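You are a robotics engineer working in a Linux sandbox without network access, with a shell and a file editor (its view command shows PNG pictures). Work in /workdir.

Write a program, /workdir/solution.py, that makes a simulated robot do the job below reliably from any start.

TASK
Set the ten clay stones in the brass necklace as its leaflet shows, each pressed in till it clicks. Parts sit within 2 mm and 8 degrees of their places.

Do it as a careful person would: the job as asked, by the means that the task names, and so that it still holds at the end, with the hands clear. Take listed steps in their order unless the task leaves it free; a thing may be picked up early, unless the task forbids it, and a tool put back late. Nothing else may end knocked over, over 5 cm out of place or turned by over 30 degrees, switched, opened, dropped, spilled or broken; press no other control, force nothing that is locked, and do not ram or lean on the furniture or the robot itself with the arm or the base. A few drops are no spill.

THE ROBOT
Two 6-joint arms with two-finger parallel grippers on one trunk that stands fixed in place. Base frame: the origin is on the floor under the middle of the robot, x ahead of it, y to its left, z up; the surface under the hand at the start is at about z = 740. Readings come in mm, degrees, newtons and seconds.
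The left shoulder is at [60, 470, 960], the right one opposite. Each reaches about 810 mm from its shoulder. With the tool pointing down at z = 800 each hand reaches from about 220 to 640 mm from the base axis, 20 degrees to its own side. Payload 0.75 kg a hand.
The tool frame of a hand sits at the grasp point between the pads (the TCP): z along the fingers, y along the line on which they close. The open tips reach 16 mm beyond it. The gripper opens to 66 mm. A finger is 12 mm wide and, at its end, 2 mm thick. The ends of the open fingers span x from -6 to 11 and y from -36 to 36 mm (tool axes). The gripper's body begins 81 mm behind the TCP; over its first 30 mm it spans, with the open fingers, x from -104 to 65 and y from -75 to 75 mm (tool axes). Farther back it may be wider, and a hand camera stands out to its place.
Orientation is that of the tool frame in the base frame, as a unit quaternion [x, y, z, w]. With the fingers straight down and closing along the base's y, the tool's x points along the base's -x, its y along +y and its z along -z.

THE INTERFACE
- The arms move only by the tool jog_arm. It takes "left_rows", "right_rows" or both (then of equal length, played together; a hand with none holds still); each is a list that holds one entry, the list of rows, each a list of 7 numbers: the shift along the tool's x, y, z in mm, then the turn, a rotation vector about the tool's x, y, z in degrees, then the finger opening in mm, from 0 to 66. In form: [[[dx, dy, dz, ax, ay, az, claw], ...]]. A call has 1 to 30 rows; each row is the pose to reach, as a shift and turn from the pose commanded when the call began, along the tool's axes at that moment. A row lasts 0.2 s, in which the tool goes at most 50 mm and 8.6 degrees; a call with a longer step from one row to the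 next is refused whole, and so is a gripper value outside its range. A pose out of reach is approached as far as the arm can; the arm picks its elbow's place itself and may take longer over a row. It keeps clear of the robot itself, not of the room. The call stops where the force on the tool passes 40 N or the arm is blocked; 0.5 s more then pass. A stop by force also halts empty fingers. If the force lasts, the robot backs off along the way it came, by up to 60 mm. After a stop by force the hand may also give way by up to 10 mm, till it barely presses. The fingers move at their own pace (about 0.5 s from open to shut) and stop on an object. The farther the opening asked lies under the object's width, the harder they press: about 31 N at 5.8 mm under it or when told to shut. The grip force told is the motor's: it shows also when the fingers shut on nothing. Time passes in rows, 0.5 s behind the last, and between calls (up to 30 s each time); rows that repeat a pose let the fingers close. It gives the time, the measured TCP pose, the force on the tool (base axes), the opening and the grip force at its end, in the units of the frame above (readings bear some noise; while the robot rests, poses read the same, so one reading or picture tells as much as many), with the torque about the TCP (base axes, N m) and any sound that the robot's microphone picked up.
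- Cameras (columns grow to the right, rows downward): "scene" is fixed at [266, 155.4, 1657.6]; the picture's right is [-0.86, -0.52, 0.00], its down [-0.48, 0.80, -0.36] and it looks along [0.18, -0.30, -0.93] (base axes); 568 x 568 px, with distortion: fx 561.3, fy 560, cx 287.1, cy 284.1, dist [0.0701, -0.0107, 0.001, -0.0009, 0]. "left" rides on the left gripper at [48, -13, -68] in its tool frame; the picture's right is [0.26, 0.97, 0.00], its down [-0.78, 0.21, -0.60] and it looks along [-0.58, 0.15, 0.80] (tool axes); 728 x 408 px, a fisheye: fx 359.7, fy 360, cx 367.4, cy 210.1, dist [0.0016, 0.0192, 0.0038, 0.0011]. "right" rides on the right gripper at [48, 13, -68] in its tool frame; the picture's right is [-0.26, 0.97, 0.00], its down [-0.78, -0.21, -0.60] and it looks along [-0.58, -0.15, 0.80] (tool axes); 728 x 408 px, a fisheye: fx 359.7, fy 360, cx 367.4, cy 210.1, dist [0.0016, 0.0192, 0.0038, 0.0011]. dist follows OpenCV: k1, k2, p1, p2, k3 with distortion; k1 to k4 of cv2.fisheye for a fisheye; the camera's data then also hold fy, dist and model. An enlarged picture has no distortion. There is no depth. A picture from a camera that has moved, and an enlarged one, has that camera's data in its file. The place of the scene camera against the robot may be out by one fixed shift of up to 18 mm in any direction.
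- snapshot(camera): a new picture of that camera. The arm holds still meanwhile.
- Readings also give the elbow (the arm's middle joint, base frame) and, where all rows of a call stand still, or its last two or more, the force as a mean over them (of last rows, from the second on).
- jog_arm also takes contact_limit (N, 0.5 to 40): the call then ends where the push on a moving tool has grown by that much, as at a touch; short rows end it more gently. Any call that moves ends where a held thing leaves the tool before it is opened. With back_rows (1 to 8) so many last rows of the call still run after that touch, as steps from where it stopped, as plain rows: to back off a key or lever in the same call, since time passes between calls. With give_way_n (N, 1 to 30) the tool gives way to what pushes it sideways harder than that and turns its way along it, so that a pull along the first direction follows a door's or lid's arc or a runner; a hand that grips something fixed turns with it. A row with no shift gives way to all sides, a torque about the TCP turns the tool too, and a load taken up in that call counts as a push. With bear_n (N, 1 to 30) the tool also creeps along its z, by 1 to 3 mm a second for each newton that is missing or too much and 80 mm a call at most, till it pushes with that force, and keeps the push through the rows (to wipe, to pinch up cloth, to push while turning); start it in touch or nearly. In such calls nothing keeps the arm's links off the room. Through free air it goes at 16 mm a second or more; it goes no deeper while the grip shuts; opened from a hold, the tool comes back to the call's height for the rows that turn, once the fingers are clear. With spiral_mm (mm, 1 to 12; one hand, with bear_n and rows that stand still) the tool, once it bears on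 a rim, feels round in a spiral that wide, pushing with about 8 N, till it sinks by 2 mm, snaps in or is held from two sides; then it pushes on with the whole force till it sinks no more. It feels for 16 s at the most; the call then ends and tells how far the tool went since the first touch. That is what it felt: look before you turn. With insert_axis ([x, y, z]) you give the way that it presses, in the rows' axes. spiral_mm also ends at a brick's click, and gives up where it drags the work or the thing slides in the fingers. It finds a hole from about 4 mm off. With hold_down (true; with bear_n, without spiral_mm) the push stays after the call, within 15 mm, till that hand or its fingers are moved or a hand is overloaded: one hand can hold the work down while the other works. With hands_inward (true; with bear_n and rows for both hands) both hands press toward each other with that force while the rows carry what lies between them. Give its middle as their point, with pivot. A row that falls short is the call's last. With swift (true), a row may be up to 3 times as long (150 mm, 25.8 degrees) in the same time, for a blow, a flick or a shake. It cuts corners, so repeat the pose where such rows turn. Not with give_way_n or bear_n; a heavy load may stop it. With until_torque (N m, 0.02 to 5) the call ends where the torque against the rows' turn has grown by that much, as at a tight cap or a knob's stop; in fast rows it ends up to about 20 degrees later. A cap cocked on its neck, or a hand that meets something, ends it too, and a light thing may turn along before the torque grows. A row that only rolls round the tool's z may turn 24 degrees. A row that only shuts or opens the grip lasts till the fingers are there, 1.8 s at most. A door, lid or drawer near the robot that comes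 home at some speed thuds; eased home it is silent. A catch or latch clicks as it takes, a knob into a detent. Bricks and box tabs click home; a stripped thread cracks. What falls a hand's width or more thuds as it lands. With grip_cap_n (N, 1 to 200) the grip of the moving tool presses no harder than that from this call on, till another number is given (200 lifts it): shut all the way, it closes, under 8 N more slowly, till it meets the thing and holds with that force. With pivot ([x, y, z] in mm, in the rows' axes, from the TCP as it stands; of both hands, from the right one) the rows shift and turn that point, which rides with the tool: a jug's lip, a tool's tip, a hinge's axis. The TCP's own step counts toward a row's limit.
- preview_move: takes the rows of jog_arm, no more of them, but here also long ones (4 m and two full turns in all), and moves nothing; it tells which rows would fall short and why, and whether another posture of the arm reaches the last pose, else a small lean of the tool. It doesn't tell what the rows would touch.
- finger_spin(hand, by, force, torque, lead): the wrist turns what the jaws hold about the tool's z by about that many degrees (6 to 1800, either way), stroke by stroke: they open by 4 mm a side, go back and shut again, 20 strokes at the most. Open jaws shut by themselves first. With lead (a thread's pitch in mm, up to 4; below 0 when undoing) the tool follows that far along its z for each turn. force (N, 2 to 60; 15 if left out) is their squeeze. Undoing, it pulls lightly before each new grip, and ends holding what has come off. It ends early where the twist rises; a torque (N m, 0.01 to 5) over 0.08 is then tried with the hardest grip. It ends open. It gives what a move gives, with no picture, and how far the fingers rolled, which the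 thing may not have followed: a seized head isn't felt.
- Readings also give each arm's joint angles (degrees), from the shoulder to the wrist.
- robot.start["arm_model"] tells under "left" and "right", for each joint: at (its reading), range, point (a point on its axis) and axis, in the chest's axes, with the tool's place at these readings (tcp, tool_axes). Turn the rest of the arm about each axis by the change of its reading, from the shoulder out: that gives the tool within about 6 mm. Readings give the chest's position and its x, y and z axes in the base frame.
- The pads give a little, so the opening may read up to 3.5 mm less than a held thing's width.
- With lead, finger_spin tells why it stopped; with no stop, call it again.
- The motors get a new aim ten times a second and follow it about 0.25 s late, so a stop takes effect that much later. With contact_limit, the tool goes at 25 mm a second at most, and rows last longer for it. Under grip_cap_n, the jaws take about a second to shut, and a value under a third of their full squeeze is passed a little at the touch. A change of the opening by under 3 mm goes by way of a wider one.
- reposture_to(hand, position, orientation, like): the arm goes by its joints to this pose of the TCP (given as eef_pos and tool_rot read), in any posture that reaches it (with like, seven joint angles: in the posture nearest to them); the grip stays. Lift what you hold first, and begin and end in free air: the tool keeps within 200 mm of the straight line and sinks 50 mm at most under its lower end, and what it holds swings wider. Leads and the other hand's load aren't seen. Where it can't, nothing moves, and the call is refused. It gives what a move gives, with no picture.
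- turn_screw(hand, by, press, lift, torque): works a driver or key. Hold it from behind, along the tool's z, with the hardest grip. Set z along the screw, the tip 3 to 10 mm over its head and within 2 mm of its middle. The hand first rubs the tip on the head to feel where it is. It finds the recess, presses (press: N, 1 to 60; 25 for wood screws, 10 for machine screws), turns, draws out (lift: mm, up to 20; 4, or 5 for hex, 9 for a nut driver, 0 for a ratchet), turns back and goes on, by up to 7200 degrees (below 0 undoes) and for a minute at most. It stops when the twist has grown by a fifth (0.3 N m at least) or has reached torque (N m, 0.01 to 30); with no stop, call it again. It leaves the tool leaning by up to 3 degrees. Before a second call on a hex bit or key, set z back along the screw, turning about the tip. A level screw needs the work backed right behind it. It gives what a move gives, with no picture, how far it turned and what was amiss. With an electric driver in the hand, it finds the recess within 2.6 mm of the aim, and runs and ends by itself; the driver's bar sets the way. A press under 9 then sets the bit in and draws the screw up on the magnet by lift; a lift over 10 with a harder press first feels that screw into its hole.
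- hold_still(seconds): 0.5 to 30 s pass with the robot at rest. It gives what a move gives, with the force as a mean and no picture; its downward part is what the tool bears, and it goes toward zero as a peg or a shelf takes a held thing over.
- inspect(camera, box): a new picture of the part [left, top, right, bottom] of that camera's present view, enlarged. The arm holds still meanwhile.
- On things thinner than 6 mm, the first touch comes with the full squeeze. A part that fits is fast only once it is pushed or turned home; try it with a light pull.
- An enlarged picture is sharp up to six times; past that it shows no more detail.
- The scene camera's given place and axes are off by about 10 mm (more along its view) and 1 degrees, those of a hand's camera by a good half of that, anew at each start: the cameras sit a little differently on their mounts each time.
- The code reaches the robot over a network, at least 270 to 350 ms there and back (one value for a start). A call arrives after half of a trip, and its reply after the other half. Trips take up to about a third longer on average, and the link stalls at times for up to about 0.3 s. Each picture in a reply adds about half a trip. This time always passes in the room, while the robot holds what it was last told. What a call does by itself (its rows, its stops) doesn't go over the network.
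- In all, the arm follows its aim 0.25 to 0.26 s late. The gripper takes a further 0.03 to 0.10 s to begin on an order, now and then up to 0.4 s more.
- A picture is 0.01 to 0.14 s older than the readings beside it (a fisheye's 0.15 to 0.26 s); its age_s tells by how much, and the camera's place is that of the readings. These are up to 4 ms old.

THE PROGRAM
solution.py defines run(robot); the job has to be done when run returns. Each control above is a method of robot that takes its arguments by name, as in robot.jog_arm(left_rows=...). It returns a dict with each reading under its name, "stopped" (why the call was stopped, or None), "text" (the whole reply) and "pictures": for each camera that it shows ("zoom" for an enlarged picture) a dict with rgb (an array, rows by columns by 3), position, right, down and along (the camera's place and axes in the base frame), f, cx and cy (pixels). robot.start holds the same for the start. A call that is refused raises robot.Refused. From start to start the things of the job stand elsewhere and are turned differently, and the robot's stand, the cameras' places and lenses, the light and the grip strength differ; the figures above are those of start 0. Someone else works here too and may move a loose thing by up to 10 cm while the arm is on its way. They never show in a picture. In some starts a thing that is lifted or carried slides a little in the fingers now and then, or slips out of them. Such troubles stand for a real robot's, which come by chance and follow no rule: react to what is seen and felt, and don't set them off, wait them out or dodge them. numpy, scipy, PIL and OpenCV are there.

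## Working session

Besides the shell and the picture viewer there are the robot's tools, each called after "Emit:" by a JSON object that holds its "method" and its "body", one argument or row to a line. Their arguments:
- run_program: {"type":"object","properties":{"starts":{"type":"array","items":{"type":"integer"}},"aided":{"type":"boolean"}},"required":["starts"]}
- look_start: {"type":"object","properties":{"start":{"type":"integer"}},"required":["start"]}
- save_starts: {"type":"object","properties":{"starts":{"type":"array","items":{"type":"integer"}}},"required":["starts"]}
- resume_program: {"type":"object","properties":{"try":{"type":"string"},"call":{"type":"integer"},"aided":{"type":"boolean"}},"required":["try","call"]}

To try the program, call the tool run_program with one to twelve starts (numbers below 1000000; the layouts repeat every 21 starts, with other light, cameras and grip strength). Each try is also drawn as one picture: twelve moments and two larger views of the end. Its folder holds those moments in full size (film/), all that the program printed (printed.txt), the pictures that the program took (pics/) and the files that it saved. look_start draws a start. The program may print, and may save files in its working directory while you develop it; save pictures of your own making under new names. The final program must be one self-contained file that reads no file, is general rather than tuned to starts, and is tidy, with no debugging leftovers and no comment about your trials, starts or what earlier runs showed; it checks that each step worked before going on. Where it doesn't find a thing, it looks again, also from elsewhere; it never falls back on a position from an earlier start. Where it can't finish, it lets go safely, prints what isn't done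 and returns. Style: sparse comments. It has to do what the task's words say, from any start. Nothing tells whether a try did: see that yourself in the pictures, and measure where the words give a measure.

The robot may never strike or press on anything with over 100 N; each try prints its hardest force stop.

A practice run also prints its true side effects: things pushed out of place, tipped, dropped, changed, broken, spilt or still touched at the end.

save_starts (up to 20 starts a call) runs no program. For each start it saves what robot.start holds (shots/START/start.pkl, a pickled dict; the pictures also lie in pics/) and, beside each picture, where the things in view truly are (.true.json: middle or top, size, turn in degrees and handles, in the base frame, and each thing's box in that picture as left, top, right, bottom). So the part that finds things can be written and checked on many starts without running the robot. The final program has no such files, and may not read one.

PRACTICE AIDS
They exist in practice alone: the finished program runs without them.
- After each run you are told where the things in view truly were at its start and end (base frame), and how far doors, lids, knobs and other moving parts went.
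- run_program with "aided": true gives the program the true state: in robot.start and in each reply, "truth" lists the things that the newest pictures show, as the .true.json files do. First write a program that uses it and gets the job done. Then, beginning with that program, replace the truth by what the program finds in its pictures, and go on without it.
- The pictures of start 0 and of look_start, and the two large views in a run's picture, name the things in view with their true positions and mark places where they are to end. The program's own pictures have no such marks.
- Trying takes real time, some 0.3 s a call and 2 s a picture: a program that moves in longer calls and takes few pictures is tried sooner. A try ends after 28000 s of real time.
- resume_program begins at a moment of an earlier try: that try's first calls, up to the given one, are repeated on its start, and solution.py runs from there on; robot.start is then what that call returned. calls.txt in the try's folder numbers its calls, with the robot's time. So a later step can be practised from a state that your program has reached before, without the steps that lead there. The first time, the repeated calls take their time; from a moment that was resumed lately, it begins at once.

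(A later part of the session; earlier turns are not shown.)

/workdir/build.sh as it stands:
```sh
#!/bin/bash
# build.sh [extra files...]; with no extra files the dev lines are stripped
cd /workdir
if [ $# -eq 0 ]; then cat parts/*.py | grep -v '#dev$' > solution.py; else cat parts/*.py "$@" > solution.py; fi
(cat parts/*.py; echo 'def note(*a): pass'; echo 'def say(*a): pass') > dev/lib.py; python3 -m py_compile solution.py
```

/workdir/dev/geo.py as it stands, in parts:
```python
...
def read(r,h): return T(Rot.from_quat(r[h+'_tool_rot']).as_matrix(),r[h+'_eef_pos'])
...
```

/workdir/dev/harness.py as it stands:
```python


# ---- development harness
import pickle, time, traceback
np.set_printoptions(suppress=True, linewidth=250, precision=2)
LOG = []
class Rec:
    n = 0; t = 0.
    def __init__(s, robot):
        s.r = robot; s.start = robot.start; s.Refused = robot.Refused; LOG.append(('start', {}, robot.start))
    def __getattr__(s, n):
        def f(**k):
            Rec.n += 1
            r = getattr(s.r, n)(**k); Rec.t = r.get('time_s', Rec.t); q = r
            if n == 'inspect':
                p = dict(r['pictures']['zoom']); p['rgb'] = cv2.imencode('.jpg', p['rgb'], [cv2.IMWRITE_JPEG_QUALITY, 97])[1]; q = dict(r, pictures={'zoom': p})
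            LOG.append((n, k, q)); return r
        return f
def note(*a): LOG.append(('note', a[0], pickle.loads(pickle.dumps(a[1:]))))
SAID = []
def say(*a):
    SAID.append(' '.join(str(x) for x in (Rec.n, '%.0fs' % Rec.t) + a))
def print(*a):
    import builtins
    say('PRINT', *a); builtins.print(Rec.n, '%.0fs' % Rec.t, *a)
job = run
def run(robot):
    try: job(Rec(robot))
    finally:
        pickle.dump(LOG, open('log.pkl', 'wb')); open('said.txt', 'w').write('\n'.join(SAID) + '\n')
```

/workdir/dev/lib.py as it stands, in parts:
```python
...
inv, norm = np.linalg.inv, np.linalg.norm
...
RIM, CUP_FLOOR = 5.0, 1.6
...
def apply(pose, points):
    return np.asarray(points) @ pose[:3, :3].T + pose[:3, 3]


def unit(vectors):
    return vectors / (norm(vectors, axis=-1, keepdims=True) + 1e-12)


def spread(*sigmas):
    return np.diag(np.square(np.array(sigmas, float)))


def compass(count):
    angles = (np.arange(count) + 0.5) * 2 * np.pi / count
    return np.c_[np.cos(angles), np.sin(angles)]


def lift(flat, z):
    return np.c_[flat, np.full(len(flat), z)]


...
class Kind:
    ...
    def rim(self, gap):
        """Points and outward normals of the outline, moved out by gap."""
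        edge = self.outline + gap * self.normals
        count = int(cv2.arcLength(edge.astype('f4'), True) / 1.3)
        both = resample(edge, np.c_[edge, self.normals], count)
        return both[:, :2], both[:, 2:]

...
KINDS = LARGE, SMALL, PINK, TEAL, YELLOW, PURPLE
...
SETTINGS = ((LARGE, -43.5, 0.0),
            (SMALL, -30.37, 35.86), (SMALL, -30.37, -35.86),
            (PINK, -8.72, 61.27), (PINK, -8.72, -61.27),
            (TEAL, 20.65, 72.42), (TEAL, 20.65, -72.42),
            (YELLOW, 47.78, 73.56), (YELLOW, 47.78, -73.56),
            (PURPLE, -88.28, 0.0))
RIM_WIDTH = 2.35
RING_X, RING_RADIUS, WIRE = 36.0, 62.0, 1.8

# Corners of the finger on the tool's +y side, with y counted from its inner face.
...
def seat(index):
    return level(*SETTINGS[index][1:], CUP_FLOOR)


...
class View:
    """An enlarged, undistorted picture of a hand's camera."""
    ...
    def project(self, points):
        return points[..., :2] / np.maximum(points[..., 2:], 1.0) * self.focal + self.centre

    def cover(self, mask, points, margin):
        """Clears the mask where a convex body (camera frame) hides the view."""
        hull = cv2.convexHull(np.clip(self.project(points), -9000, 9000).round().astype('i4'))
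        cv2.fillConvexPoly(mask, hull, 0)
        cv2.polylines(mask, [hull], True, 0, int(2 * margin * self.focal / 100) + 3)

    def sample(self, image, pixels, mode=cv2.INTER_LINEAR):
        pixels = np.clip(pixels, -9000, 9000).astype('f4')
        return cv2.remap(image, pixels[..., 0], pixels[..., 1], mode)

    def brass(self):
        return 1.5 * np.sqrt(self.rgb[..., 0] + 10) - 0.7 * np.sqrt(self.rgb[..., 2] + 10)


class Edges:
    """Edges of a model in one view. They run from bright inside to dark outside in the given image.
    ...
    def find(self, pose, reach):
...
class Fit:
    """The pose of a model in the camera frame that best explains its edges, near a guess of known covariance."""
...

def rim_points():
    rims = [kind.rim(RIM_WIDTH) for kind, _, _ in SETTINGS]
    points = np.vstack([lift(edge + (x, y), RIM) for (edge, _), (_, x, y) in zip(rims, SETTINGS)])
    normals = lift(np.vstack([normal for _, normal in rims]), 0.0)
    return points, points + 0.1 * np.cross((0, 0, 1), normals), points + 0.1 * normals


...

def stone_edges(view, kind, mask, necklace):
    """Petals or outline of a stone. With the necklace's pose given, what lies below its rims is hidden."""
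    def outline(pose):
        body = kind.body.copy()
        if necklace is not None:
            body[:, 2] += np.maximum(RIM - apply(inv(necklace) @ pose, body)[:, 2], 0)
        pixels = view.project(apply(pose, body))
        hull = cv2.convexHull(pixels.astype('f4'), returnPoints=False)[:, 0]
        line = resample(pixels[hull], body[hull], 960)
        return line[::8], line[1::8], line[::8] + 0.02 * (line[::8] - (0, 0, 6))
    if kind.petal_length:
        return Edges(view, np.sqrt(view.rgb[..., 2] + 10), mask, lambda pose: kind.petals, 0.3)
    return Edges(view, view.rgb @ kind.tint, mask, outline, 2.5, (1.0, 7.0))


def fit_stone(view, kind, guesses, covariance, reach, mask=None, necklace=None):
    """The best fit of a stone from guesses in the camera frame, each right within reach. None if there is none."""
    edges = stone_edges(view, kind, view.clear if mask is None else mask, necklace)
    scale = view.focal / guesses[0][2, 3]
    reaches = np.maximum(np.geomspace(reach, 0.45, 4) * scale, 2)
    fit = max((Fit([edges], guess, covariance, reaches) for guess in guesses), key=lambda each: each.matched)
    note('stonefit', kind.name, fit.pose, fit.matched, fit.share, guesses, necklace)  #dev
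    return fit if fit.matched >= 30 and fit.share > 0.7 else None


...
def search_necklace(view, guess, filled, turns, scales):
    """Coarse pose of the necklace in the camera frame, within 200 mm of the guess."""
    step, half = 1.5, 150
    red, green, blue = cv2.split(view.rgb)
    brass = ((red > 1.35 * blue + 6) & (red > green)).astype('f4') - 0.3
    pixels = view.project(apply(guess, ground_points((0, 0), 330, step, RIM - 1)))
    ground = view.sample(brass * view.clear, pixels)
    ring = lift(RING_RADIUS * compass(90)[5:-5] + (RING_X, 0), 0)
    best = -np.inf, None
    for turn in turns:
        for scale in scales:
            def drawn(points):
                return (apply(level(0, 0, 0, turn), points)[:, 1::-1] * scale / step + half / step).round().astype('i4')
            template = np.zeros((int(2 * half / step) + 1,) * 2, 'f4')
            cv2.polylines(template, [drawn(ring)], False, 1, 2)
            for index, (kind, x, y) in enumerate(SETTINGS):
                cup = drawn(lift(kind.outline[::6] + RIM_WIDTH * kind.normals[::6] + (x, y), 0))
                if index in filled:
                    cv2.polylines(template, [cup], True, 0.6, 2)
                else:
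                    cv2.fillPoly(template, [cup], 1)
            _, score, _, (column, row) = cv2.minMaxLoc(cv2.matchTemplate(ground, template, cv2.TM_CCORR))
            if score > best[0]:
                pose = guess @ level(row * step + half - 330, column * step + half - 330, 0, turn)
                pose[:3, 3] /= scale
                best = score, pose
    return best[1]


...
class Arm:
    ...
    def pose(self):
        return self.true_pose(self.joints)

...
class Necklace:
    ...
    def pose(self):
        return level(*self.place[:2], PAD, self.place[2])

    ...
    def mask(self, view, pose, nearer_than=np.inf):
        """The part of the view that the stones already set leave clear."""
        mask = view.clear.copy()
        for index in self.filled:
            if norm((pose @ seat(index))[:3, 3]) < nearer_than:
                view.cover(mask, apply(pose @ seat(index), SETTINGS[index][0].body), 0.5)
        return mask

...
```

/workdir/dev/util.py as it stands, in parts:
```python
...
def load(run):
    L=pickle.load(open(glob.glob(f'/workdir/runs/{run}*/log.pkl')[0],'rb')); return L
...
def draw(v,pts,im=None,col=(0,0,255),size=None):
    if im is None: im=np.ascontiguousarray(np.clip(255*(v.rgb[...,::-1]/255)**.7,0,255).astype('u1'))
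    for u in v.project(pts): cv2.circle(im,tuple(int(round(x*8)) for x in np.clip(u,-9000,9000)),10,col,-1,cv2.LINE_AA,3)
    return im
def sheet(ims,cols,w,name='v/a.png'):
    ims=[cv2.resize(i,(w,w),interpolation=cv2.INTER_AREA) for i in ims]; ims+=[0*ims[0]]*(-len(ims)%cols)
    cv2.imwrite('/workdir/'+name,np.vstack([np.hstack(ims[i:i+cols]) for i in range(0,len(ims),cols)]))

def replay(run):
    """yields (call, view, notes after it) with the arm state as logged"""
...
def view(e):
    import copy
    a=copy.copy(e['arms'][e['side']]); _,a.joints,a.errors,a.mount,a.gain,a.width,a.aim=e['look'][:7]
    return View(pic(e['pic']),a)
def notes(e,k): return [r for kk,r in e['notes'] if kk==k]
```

View /workdir/v/a.png

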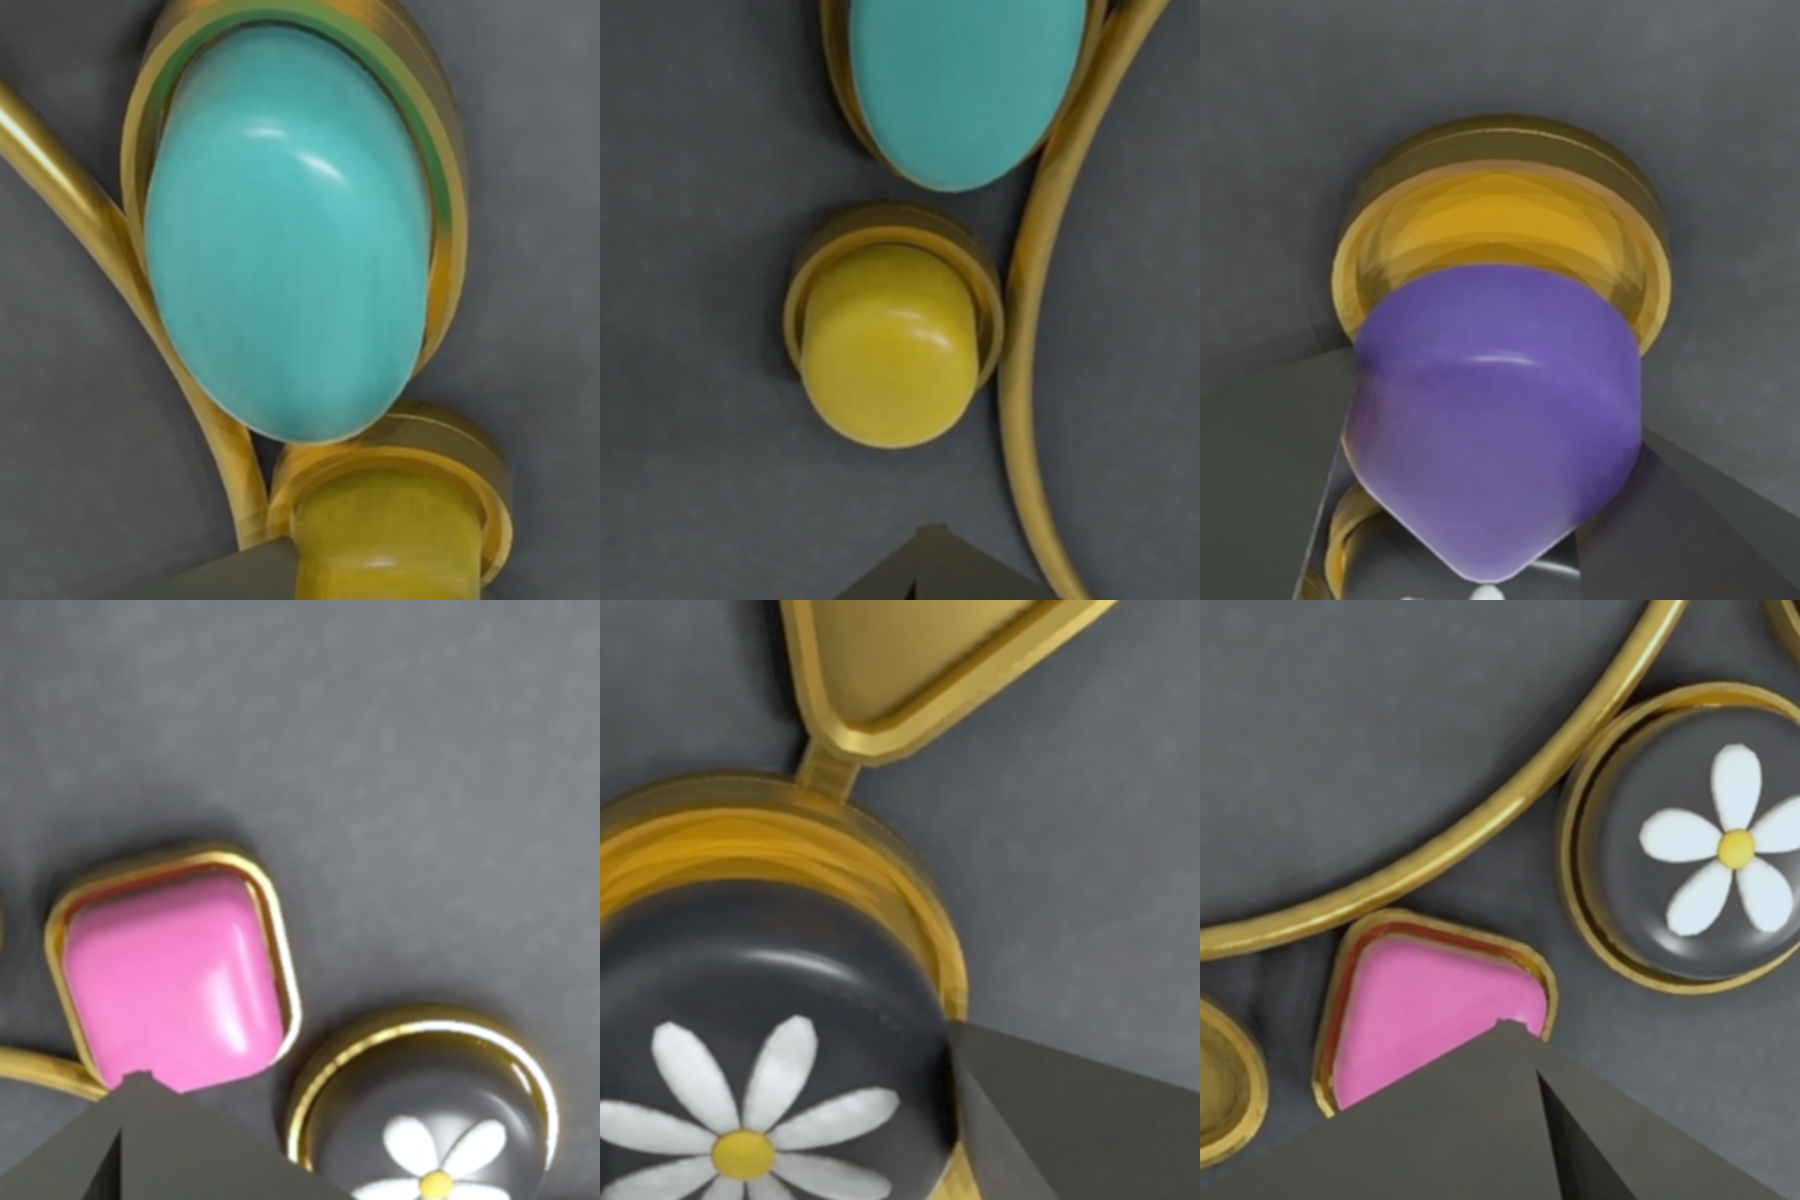

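```bash
cd /workdir/dev && cat > t21.py <<'E'
from util import *
L=load(sys.argv[1]); i=0; last={}; pend=None; lo,hi=map(int,sys.argv[2:4])
for n,k,r in L:
    if n in('jog_arm','inspect'): i+=1
    if n=='note' and k=='follow': pend=(i,r)
    if n=='note' and k=='look':
        side,q=r[:2]; aim=r[6]
        if pend and pend[0]==i-1 and lo<=i<=hi:
            side,start,path,aim,qq,head,slack,free=pend[1][:8]
            if len(path)==1 and side in last and last[side][0]==i-2:
                q0,aim0=last[side][1:]
                print(i,side[0],int(free),' '.join(f'{l:+5.2f} {d:+5.2f} {e:+5.2f} {x:+5.2f}|' for l,d,e,x in zip(path[-1]-start,aim-aim0,q-q0,aim-q)))
            else: print(i,side[0],'T',' '.join(f'{l:5.0f} {"+" if h else "-":5} {e:+5.2f} {x:+5.2f}|' for l,h,e,x in zip(q,head,q-path[-1],aim-q)))
        last[side]=(i,q,aim)
E
python3 t21.py 011 96 140;  python3 t21.py 011 211 325
```

```text
98 l T   -37 -     -0.21 -0.29|    50 +     +0.01 +0.72|    63 +     +0.17 -0.01|    18 +     +0.22 +0.98|    64 -     +0.33 -0.13|   -80 -     -0.74 -0.44|
100 l T   -37 +     -0.40 +0.20|    53 +     +0.14 +0.59|    65 +     -0.69 +0.73|    19 +     +0.26 +0.79|    59 -     +0.42 -0.45|   -81 -     +0.03 -0.69|
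102 l 1 +0.00 +0.00 +0.15 +0.05| +0.36 +0.40 +0.22 +0.77| +0.00 +0.00 +0.47 +0.27| +0.71 +0.79 +0.41 +1.17| +0.46 +0.97 +0.27 +0.24| -0.70 -0.70 -0.73 -0.65|
106 l T   -48 -     -0.10 -0.08|    59 +     +0.44 +0.32|    48 +     -0.16 +0.69|    -5 -     +0.57 -0.07|    59 -     -0.17 -0.07|    25 +     -0.59 +0.39|
108 l 1 +0.00 +0.00 -0.02 -0.06| +1.14 +1.27 +1.21 +0.38| +0.00 +0.00 +0.20 +0.49| -0.29 -0.12 -0.13 -0.05| -0.93 -0.98 -0.88 -0.17| +1.20 +1.02 +1.13 +0.28|
110 l 1 +0.00 +0.00 -0.03 -0.03| +0.00 +0.00 +0.18 +0.20| +0.00 +0.00 +0.04 +0.45| -0.13 -0.08 +0.00 -0.14| -0.43 -0.41 -0.01 -0.57| +0.09 +0.07 +0.01 +0.34|
112 l 1 +0.00 +0.00 -0.03 -0.01| +0.00 +0.00 +0.14 +0.06| -0.42 -1.12 -0.44 -0.23| -0.05 -0.01 +0.01 -0.16| -0.00 +0.00 -0.25 -0.32| +0.02 +0.00 -0.04 +0.38|
114 l 0 +0.00 +0.00 -0.00 -0.00| +0.29 +0.63 -0.06 +0.75| +0.00 +0.00 +0.11 -0.34| -0.01 +0.00 -0.00 -0.16| -0.25 -0.38 -0.79 +0.09| +0.01 +0.00 +0.01 +0.37|
116 l 0 +0.00 +0.00 -0.02 +0.02| +0.29 -0.06 +0.05 +0.64| +0.00 +0.00 +0.11 -0.45| +0.06 +0.65 +0.02 +0.47| +0.50 +0.47 -0.11 +0.67| -0.06 -0.48 -0.02 -0.10|
126 l T   -48 -     -0.06 -0.07|    58 -     -0.47 -1.46|    47 -     +0.55 -0.32|    -5 +     -0.03 +0.42|    60 +     -0.59 +0.44|    27 -     +0.17 -0.30|
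128 l T   -45 +     -0.16 +0.27|    47 +     -0.50 +1.12|    69 +     +0.99 -0.29|    -6 -     -0.26 +0.10|    79 -     -0.36 +0.05|   -22 +     +0.17 +0.03|
130 l T   -45 +     -0.11 +0.34|    50 +     +0.02 +0.95|    71 +     +0.12 -0.11|    -6 -     -0.10 +0.12|    74 -     -0.17 +0.11|   -23 -     -0.08 -0.24|
134 l T   -43 +     +0.17 +0.11|    60 +     +0.36 +0.67|    46 +     -0.08 -0.16|   -12 -     -0.14 +0.30|    65 -     +0.43 -0.30|  -128 +     +0.27 -0.05|
136 l 1 +0.00 +0.00 +0.01 +0.10| +1.29 +1.39 +1.36 +0.70| +0.00 +0.00 +0.03 -0.19| -0.81 -0.85 -0.84 +0.29| -2.05 -1.92 -2.14 -0.09| +0.62 +0.70 +0.60 +0.05|
138 l 0 +0.00 +0.00 -0.03 +0.13| +0.51 +0.53 +0.28 +0.95| +0.00 +0.00 +0.20 -0.39| -0.09 -0.10 -0.09 +0.29| -0.51 -0.53 -0.83 +0.21| +0.30 +0.29 +0.13 +0.21|
140 l 0 +0.00 +0.00 +0.02 +0.11| +0.14 -0.09 +0.17 +0.70| +0.00 +0.00 -0.21 -0.18| +0.03 +0.44 +0.23 +0.49| +0.07 +0.25 +0.41 +0.06| +0.27 +0.11 +0.10 +0.21|
211 l T   -36 -     -0.37 -0.19|    55 +     +0.13 +0.81|    57 +     +0.72 -0.58|   -17 -     +0.47 +0.17|    86 -     -0.30 -0.00|   -46 +     -0.75 -0.24|
213 l T   -36 +     -0.24 +0.10|    60 +     +0.76 +0.09|    54 -     -1.53 +0.65|   -17 -     +0.26 +0.05|    84 -     +0.63 -0.73|   -44 +     -0.65 +0.18|
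215 l 1 +0.00 +0.00 +0.00 +0.10| +0.00 +0.00 +0.07 +0.01| +0.00 +0.00 -0.08 +0.73| +0.22 +0.87 +0.45 +0.47| +0.70 +1.39 +1.08 -0.42| -0.53 -1.26 -0.75 -0.33|
219 l T   -50 -     -0.15 -0.04|    57 +     -0.23 +0.55|    52 +     -0.07 +0.74|    21 +     -0.32 +0.83|    55 -     -0.47 -0.23|   122 -     +0.29 -0.49|
221 l 1 +0.00 +0.00 -0.01 -0.03| +1.87 +1.80 +1.96 +0.39| +0.00 +0.00 +0.01 +0.73| +1.00 +0.90 +1.38 +0.35| -0.83 -0.97 -0.76 -0.45| -0.68 -0.59 -0.97 -0.11|
223 l 1 +0.00 +0.00 -0.00 -0.03| +0.00 +0.00 +0.13 +0.26| +0.00 +0.00 -0.09 +0.82| -0.22 -0.59 -0.63 +0.39| -0.23 -0.21 -0.03 -0.63| +0.09 +0.41 +0.45 -0.14|
225 l 1 +0.00 +0.00 -0.03 -0.00| +0.00 +0.00 +0.01 +0.25| +0.00 +0.00 +0.08 +0.74| +0.41 +0.67 +0.55 +0.52| -0.19 -0.13 -0.17 -0.59| -0.33 -0.55 -0.46 -0.23|
227 l 0 +0.00 +0.00 -0.01 +0.01| +0.40 +0.57 +0.37 +0.45| +0.00 +0.00 -0.06 +0.80| +0.07 +0.11 +0.21 +0.42| -0.50 -0.49 -0.50 -0.58| -0.21 -0.24 -0.27 -0.20|
235 l T   -50 -     -0.15 +0.01|    57 -     +0.11 -1.82|    52 -     -0.06 +0.29|    22 -     -0.16 +0.37|    55 +     -0.05 +0.26|   121 +     -0.30 +0.46|
237 l T   -21 +     +0.03 +0.06|    37 +     -0.58 +0.94|    90 +     +0.60 +0.15|   -30 -     -0.49 +0.80|    52 -     +0.35 -0.64|    95 +     +0.90 -0.54|
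239 l T   -21 -     +0.14 -0.23|    41 +     -0.01 +0.78|    91 -     +0.21 -0.36|   -32 -     -0.45 +1.11|    47 -     +0.18 -0.72|    97 +     +0.39 -0.65|
241 l 1 +0.00 +0.00 -0.07 -0.16| +0.90 +0.90 +0.92 +0.76| -1.73 -1.67 -1.73 -0.29| +1.15 +1.20 +1.08 +1.23| +1.94 +2.57 +2.17 -0.31| +2.73 +2.84 +2.50 -0.32|
245 l T   -44 -     -0.13 -0.07|    59 +     -0.13 +0.89|    48 +     +0.48 -0.24|     9 +     +0.86 +0.28|    50 -     -0.65 -0.20|   -19 -     -0.66 -0.08|
247 l 1 +0.00 +0.00 -0.06 -0.01| +1.54 +1.50 +1.64 +0.75| +0.00 +0.00 -0.05 -0.18| -0.09 -0.03 -0.09 +0.35| -1.42 -1.62 -1.69 -0.13| -0.46 -0.66 -0.70 -0.03|
249 l 1 +0.00 +0.00 -0.03 +0.03| +0.00 +0.00 +0.34 +0.41| +0.00 +0.00 -0.44 +0.26| +0.23 +0.42 +0.29 +0.47| +0.21 +0.38 +0.67 -0.42| +0.07 +0.19 +0.27 -0.12|
251 l 1 +0.00 +0.00 +0.02 +0.00| +0.00 +0.00 +0.03 +0.38| +0.00 +0.00 +0.35 -0.09| -0.02 +0.00 -0.02 +0.50| -0.20 -0.25 -0.72 +0.04| -0.21 -0.35 -0.48 +0.02|
253 l 1 -1.93 -2.04 -1.94 -0.09| -3.62 -5.52 -3.42 -1.71| +7.96 +7.96 +7.50 +0.37| +8.36 +8.36 +8.33 +0.53| -7.11 -7.26 -6.81 -0.41| -5.70 -5.78 -5.52 -0.24|
255 l 1 +0.00 +0.00 -0.03 -0.06| +0.00 +0.00 -0.05 -1.66| +0.00 +0.00 +0.19 +0.17| +1.10 +1.09 +1.20 +0.41| +0.36 +0.71 -0.04 +0.35| -1.96 -1.90 -1.85 -0.29|
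257 l 1 +0.00 +0.00 +0.01 -0.06| +0.00 +0.00 -0.19 -1.47| +0.00 +0.00 +0.30 -0.13| +0.44 +0.47 +0.62 +0.27| -0.00 +0.00 +0.06 +0.29| -1.01 -0.98 -1.29 +0.02|
259 l 1 +0.00 +0.00 -0.01 -0.06| +0.00 +0.00 -0.03 -1.45| +0.00 +0.00 -0.02 -0.11| -0.06 -0.20 -0.38 +0.45| -0.31 -0.73 -0.28 -0.17| +0.13 +0.24 +0.42 -0.15|
261 l 0 +1.41 +1.54 +1.28 +0.21| +3.05 +5.19 +2.51 +1.23| -6.09 -6.35 -5.39 -1.07| -7.91 -8.00 -7.56 +0.01| +5.13 +5.52 +4.50 +0.84| +6.52 +6.60 +6.16 +0.28|
263 l 0 +0.00 +0.00 -0.05 +0.26| +1.44 +0.90 +1.16 +0.97| -2.53 -1.83 -1.99 -0.91| +0.69 +1.23 +1.03 +0.21| +2.55 +1.92 +2.10 +0.66| -0.49 -1.04 -1.27 +0.52|
273 r T    31 +     +0.05 +0.19|    43 +     +0.29 +0.28|    77 +     +0.16 +0.12|    -5 -     +0.08 -0.02|    49 -     +0.09 -0.31|     4 +     -0.08 +0.18|
275 r T    31 -     +0.26 -0.30|    47 +     +0.28 +0.08|    77 -     -0.31 -0.10|    -4 +     -0.47 +0.69|    45 -     +0.54 -0.82|     0 -     +0.55 -0.86|
278 r T    39 +     +0.27 -0.13|    55 +     +0.49 -0.32|    54 +     -0.04 +0.33|    -8 -     -0.49 +0.56|    60 -     +0.15 -0.65|    14 +     +0.35 -0.28|
280 r 1 +0.00 +0.00 +0.06 -0.19| +1.15 +1.29 +1.64 -0.67| +0.00 +0.00 -0.62 +0.95| -0.61 -0.75 -0.62 +0.42| -1.25 -1.21 -1.01 -0.85| +1.11 +1.22 +0.99 -0.05|
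282 r 1 +0.00 +0.00 -0.02 -0.17| +0.00 +0.00 -0.01 -0.66| +0.00 +0.00 -0.04 +0.99| -0.07 -0.07 +0.00 +0.35| +0.19 +0.65 +0.63 -0.83| +0.12 +0.09 +0.25 -0.21|
284 r 1 +0.00 +0.00 -0.11 -0.06| +0.00 +0.00 +0.09 -0.76| +0.00 +0.00 -0.10 +1.09| -0.09 -0.07 +0.04 +0.24| -0.37 -0.52 -0.23 -1.11| -0.16 -0.56 -0.57 -0.20|
286 r 0 +0.00 +0.00 +0.02 -0.08| +0.40 +0.64 +0.26 -0.39| +0.00 +0.00 +0.01 +1.08| +0.15 +0.43 +0.24 +0.43| -0.50 -0.46 -0.73 -0.84| +0.19 +0.40 +0.23 -0.02|
297 l T   -35 -     -0.44 +0.11|    62 +     +0.20 +0.40|    41 +     -0.07 +0.09|    22 +     +0.64 +0.64|    64 -     +0.56 -0.21|   -60 -     -0.91 +0.05|
299 l T   -35 +     -0.02 +0.15|    60 +     -0.05 +0.51|    45 +     +0.26 -0.20|    22 +     -0.09 +0.92|    63 -     +0.20 -0.23|   -62 -     -0.07 -0.15|
301 l T   -35 +     -0.05 +0.19|    63 +     -0.47 +0.96|    45 -     +0.29 -0.89|    23 +     +0.20 +0.69|    59 -     -0.15 -0.02|   -63 -     -0.21 +0.04|
303 l 1 +0.00 +0.00 -0.01 +0.20| +0.42 +0.28 +0.56 +0.68| +0.00 +0.00 -0.50 -0.38| -0.11 -0.24 -0.38 +0.83| -0.05 -0.09 +0.01 -0.13| +0.14 +0.27 +0.15 +0.16|
305 l 1 +0.00 +0.00 +0.02 +0.19| +0.10 +0.14 +0.50 +0.33| +0.00 +0.00 -0.60 +0.22| +0.15 +0.26 +0.00 +1.09| +0.38 +0.76 +1.01 -0.39| +0.02 +0.00 +0.32 -0.16|
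307 l 1 +0.00 +0.00 +0.03 +0.15| +0.00 +0.00 +0.12 +0.21| -0.27 -1.29 -0.99 -0.08| -0.07 -0.34 -0.18 +0.92| +0.11 +0.30 +0.18 -0.26| -0.00 +0.00 +0.22 -0.38|
309 l 1 +0.00 +0.00 +0.05 +0.10| +0.19 +0.43 -0.08 +0.72| +0.00 +0.00 +0.37 -0.45| -0.17 -0.20 +0.11 +0.62| +0.55 +0.57 -0.12 +0.43| +0.07 +0.61 +0.00 +0.23|
314 l T   -35 -     +0.03 -0.03|    60 +     +0.23 +0.67|    45 +     -0.04 -0.21|    23 +     +0.44 +0.57|    63 -     +0.15 -0.09|   -61 -     +0.04 -0.06|
316 l T   -35 -     -0.00 -0.00|    63 +     -0.07 +0.81|    45 +     -0.11 -0.11|    23 +     -0.11 +0.81|    59 -     +0.26 -0.30|   -63 -     -0.08 +0.03|
318 l 1 +0.00 +0.00 +0.00 -0.00| +0.23 +0.21 +0.12 +0.90| +0.00 +0.00 +0.22 -0.34| -0.02 +0.00 +0.09 +0.72| -0.24 -0.16 -0.37 -0.10| +0.01 +0.00 -0.23 +0.26|
321 l T   -61 -     +0.07 -0.09|    54 +     -0.08 +0.84|    58 +     -0.41 +0.26|    22 +     +0.60 +0.18|    53 -     +0.68 -0.57|   -53 -     +0.13 -0.12|
323 l 1 +0.00 +0.00 -0.01 -0.09| +1.90 +1.88 +1.69 +1.03| +0.00 +0.00 +0.12 +0.14| -0.48 -0.49 +0.01 -0.32| -1.95 -1.74 -2.12 -0.19| -1.02 -0.98 -1.30 +0.20|
325 l 1 +0.00 +0.00 -0.01 -0.08| +0.21 +0.14 +0.45 +0.73| +0.00 +0.00 +0.13 +0.01| -0.36 -0.21 -0.51 -0.02| -0.11 -0.16 -0.19 -0.17| +0.13 +0.25 +0.36 +0.10|
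```

```bash
cd /workdir && python3 - <<'E'
def sub(f,a,b):
    s=open(f).read(); assert a in s,(f,a); open(f,'w').write(s.replace(a,b))
f='parts/30_vision.py'
s=open(f).read()
a=s.index('def rim_points'); b=s.index('def stone_edges')
s=s[:a]+'''def brass_edges(view, pose, mask):
    """The outline of the cups and the ring against the pad."""
    eye, bare = inv(pose)[:3, 3], mask.copy()
    for cup, _ in CUPS:
        view.cover(bare, apply(pose, np.vstack([cup, cup * (1, 1, 0)])), 0)
    tangents = np.gradient(RING, axis=0)
    sides = unit(np.cross(tangents, RING - eye))
    for piece in np.split(np.hstack([RING + WIRE * sides, RING - WIRE * sides]), len(RING) // 5):
        view.cover(bare, apply(pose, piece.reshape(-1, 3)), 0)
    cups, normals = (np.vstack(each) for each in zip(*CUPS))
    cups[((eye - cups) * normals).sum(1) > 0, 2] = FOOT
    points = np.vstack([cups, RING + WIRE * sides, RING - WIRE * sides])
    along = np.vstack([np.cross((0, 0, 1), normals), tangents, tangents])
    outward = np.vstack([normals, sides, -sides])
    beside = view.project(apply(pose, points + (1.2 + 3 * pose[2, 3] / view.focal) * outward))
    keep = view.sample(bare, beside[None], cv2.INTER_NEAREST)[0] > 0
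    shape = [each[keep] for each in (points, points + 0.1 * along, points + 0.1 * outward)]
    return Edges(view, view.brass(), mask, lambda _: shape, 0.3)


'''+s[b:]
open(f,'w').write(s)
sub('parts/20_parts.py','''RING_X, RING_RADIUS, WIRE = 36.0, 62.0, 1.8
''','''WIRE, FOOT = 1.8, 0.2
RING = lift(62.0 * compass(220)[10:-10] + (36.0, 0), WIRE)
CUPS = [(lift(kind.rim(RIM_WIDTH)[0] + (x, y), RIM), lift(kind.rim(RIM_WIDTH)[1], 0)) for kind, x, y in SETTINGS]
''')
sub(f,"    ring = lift(RING_RADIUS * compass(90)[5:-5] + (RING_X, 0), 0)\n","")
sub(f,"[drawn(ring)]","[drawn(RING)]")
E
./build.sh dev/harness.py; cd dev; cat > t22.py <<'E'
from util import *
import lib
L,V=replay('011')
# residuals of the new silhouette at the poses of the old fit
cs=[8,10,12,24,26,28,45,47,49,57,61,65,74,76,90,94,106,108,122,126,134,136,144,148,161,163,179,183]
for name,fn in (('mix',lambda v:1.5*np.sqrt(v.rgb[...,0]+10)-.7*np.sqrt(v.rgb[...,2]+10)),('mid',lambda v:1.5*np.sqrt(v.rgb[...,0]+10)-1.2*np.sqrt(v.rgb[...,2]+10)),('chroma',lambda v:1.5*np.sqrt(v.rgb[...,0]+10)-1.5*np.sqrt(v.rgb[...,2]+10))):
  View.brass=fn; R={k:[] for k in('top','foot','wire+','wire-')}; sh=[]
  for c in cs:
    e=V[c]; v=view(e); r=notes(e,'neckfit')[0]; pose=r[0]; m=v.clear.copy()
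    for i in r[4]: v.cover(m,apply(pose@seat(i),SETTINGS[i][0].body),.5)
    for s in notes(e,'stonefit'): v.cover(m,apply(s[1],[k for k in KINDS if k.name==s[0]][0].body),.8)
    ed=brass_edges(v,pose,m); f=Fit([ed],pose,spread(1.5,1.5,.5,.1,.1,.7),(12,8,5,3,2)); 
    p,px,ac,n=ed.find(f.pose,4); miss=((px-v.project(apply(f.pose,p)))*ac).sum(1)*apply(f.pose,p)[:,2]/v.focal
    rr=np.hypot(p[:,0]-36,p[:,1]); w=(p[:,2]!=RIM)&(p[:,2]!=FOOT)
    R['top']+=list(miss[p[:,2]==RIM]); R['foot']+=list(miss[p[:,2]==FOOT]); R['wire+']+=list(miss[w&(rr>62)]); R['wire-']+=list(miss[w&(rr<62)])
    sh.append(np.r_[f.matched,f.share,f.change])
  sh=np.array(sh); print(name,{k:(len(x),round(np.median(x),3),round(1.48*np.median(abs(x-np.median(x))),3)) for k,x in R.items()}); print(' mean',sh.mean(0),'sd',sh.std(0),'min',sh.min(0))
E
python3 t22.py | sed 's/np.float64//g'
```

```text
mix {'top': (2292, (-0.078), (0.219)), 'foot': (2913, (-0.066), (0.206)), 'wire+': (519, (-0.084), (0.31)), 'wire-': (1514, (-0.121), (0.704))}
 mean [151.21   0.5    0.55   0.02   0.27  -0.    -0.03   0.06] sd [86.67  0.08  0.83  0.25  0.47  0.08  0.08  0.54] min [51.    0.33 -0.06 -0.61 -0.36 -0.23 -0.27 -0.91]
mid {'top': (2347, (0.019), (0.184)), 'foot': (3059, (-0.005), (0.136)), 'wire+': (478, (0.147), (0.63)), 'wire-': (1514, (-0.029), (0.77))}
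 mean [178.21   0.58   0.13   0.     0.45  -0.02  -0.05   0.01] sd [103.45   0.09   0.38   0.08   0.5    0.07   0.09   0.11] min [53.    0.43 -0.11 -0.21 -0.07 -0.18 -0.4  -0.13]
chroma {'top': (2429, (0.034), (0.267)), 'foot': (3056, (0.012), (0.166)), 'wire+': (553, (0.139), (0.393)), 'wire-': (1785, (0.064), (0.67))}
 mean [174.25   0.56   0.2    0.02   0.56  -0.02  -0.07   0.01] sd [108.77   0.09   0.46   0.23   0.56   0.08   0.14   0.2 ] min [59.    0.32 -0.2  -0.58 -0.09 -0.16 -0.46 -0.35]
```

```bash
cd /workdir/dev; cat > t23.py <<'E'
from util import *
import lib
from scipy.optimize import least_squares
L,V=replay('011')
View.brass=lambda v:1.5*np.sqrt(v.rgb[...,0]+10)-1.2*np.sqrt(v.rgb[...,2]+10)
cs=[8,10,12,24,26,28,45,47,49,57,61,65,74,76,90,94,106,108,122,126,134,136,144,148,161,163,179,183,191,203,219,231,245,278]
ims=[]; D=[]
for c in cs:
    e=V[c]; v=view(e); r=notes(e,'neckfit')[0]; pose=r[0]; m=v.clear.copy()
    for i in r[4]: v.cover(m,apply(pose@seat(i),SETTINGS[i][0].body),.5)
    for s in notes(e,'stonefit'): v.cover(m,apply(s[1],[k for k in KINDS if k.name==s[0]][0].body),.8)
    ed=brass_edges(v,pose,m); p,px,ac,n=ed.find(pose,9)
    if c in (10,28,47,94,148,245):
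        im=draw(v,apply(pose,ed.shape(0)[0]))
        for u in px: cv2.circle(im,tuple(int(round(x*8)) for x in u),10,(0,255,0),-1,cv2.LINE_AA,3)
        ims.append(im)
    w=(p[:,2]!=RIM)&(p[:,2]!=FOOT); D.append((v,pose,p[w],px[w],ac[w]))
sheet(ims,3,640)
def res(x):
    out=[]
    for v,pose,p,px,ac in D:
        if not len(p): continue
        ang=np.arctan2(p[:,1],p[:,0]-36); c0=np.c_[36+62*np.cos(ang),62*np.sin(ang),0*ang+1.8]; side=unit(p-c0)
        c=np.c_[x[0]+x[1]*np.cos(ang),x[4]*np.sin(ang),0*ang+x[2]]; q=apply(pose,c+x[3]*side)
        out.append(((px-v.project(q))*ac).sum(1)*q[:,2]/v.focal)
    return np.concatenate(out)
s=least_squares(res,[36,62,1.8,1.8,62],loss='cauchy',f_scale=.15); print(s.x,np.percentile(abs(s.fun),(50,75,90)))
E
python3 t23.py
```

```text
[39.96 62.47  1.77  1.6  62.22] [0.18 0.38 1.83]
```

View /workdir/v/a.png

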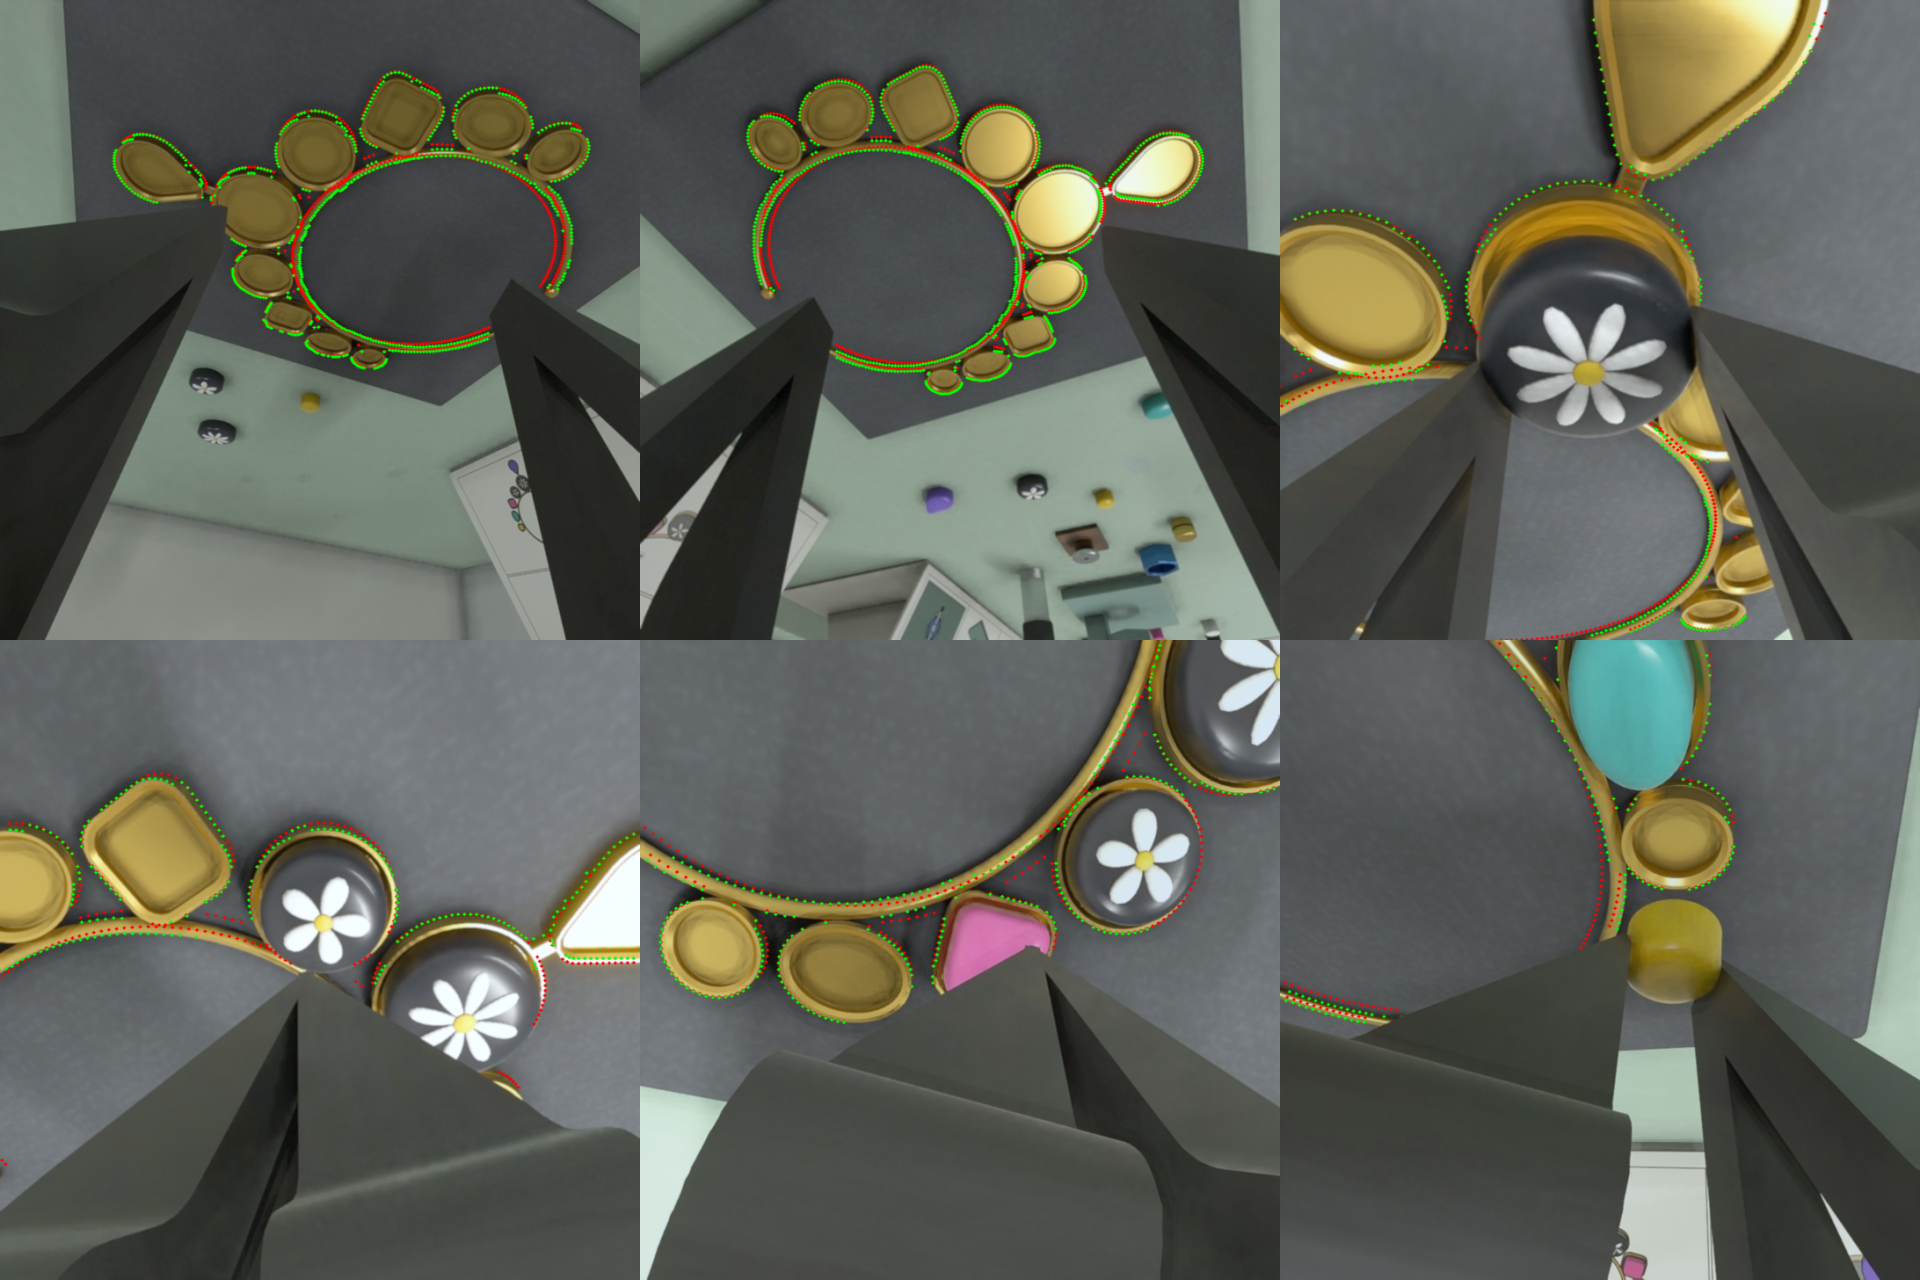

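```bash
cd /workdir; sed -i 's/^RING = lift(62.0 \* compass(220)\[10:-10\] + (36.0, 0), WIRE)/RING = lift(62.2 * compass(220)[10:-10] + (40.0, 0), 1.8)/; s/^WIRE, FOOT = 1.8, 0.2/WIRE, FOOT = 1.6, 0.2/' parts/20_parts.py; ./build.sh dev/harness.py; cd dev; sed -i 's/p\[:,0\]-36); c0=np.c_\[36+62\*np.cos(ang),62\*np.sin(ang)/p[:,0]-40); c0=np.c_[40+62.2*np.cos(ang),62.2*np.sin(ang)/; s/ed.find(pose,9)/ed.find(pose,5)/; s/\[36,62,1.8,1.8,62\]/[40,62,1.8,1.6,62]/' t23.py; python3 t23.py; sed -i 's/p\[:,0\]-36/p[:,0]-40/; s/rr>62/rr>62.2/; s/rr<62/rr<62.2/' t22.py; python3 t22.py | sed 's/np.float64//g'
```

```text
[40.04 62.45  1.7   1.56 62.33] [0.14 0.24 0.4 ]
mix {'top': (2337, (-0.011), (0.102)), 'foot': (2956, (-0.194), (0.274)), 'wire+': (982, (-0.034), (0.26)), 'wire-': (2269, (-0.202), (0.258))}
 mean [211.32   0.65   0.16   0.02  -0.02  -0.01   0.03  -0.08] sd [141.53   0.09   0.19   0.14   0.19   0.07   0.05   0.13] min [60.    0.5  -0.06 -0.26 -0.55 -0.17 -0.06 -0.38]
mid {'top': (2283, (0.098), (0.131)), 'foot': (3135, (-0.039), (0.156)), 'wire+': (983, (0.056), (0.24)), 'wire-': (2265, (-0.101), (0.26))}
 mean [238.93   0.73   0.05  -0.01   0.22  -0.01   0.06  -0.04] sd [164.59   0.08   0.16   0.08   0.21   0.07   0.07   0.08] min [59.    0.6  -0.18 -0.14 -0.18 -0.17 -0.02 -0.31]
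chroma {'top': (2287, (0.174), (0.174)), 'foot': (3149, (-0.017), (0.144)), 'wire+': (983, (0.064), (0.228)), 'wire-': (2264, (-0.025), (0.303))}
 mean [231.89   0.73   0.02  -0.03   0.27  -0.02   0.09  -0.01] sd [144.04   0.07   0.13   0.07   0.31   0.09   0.08   0.07] min [66.    0.61 -0.2  -0.13 -0.4  -0.2  -0.03 -0.18]
```

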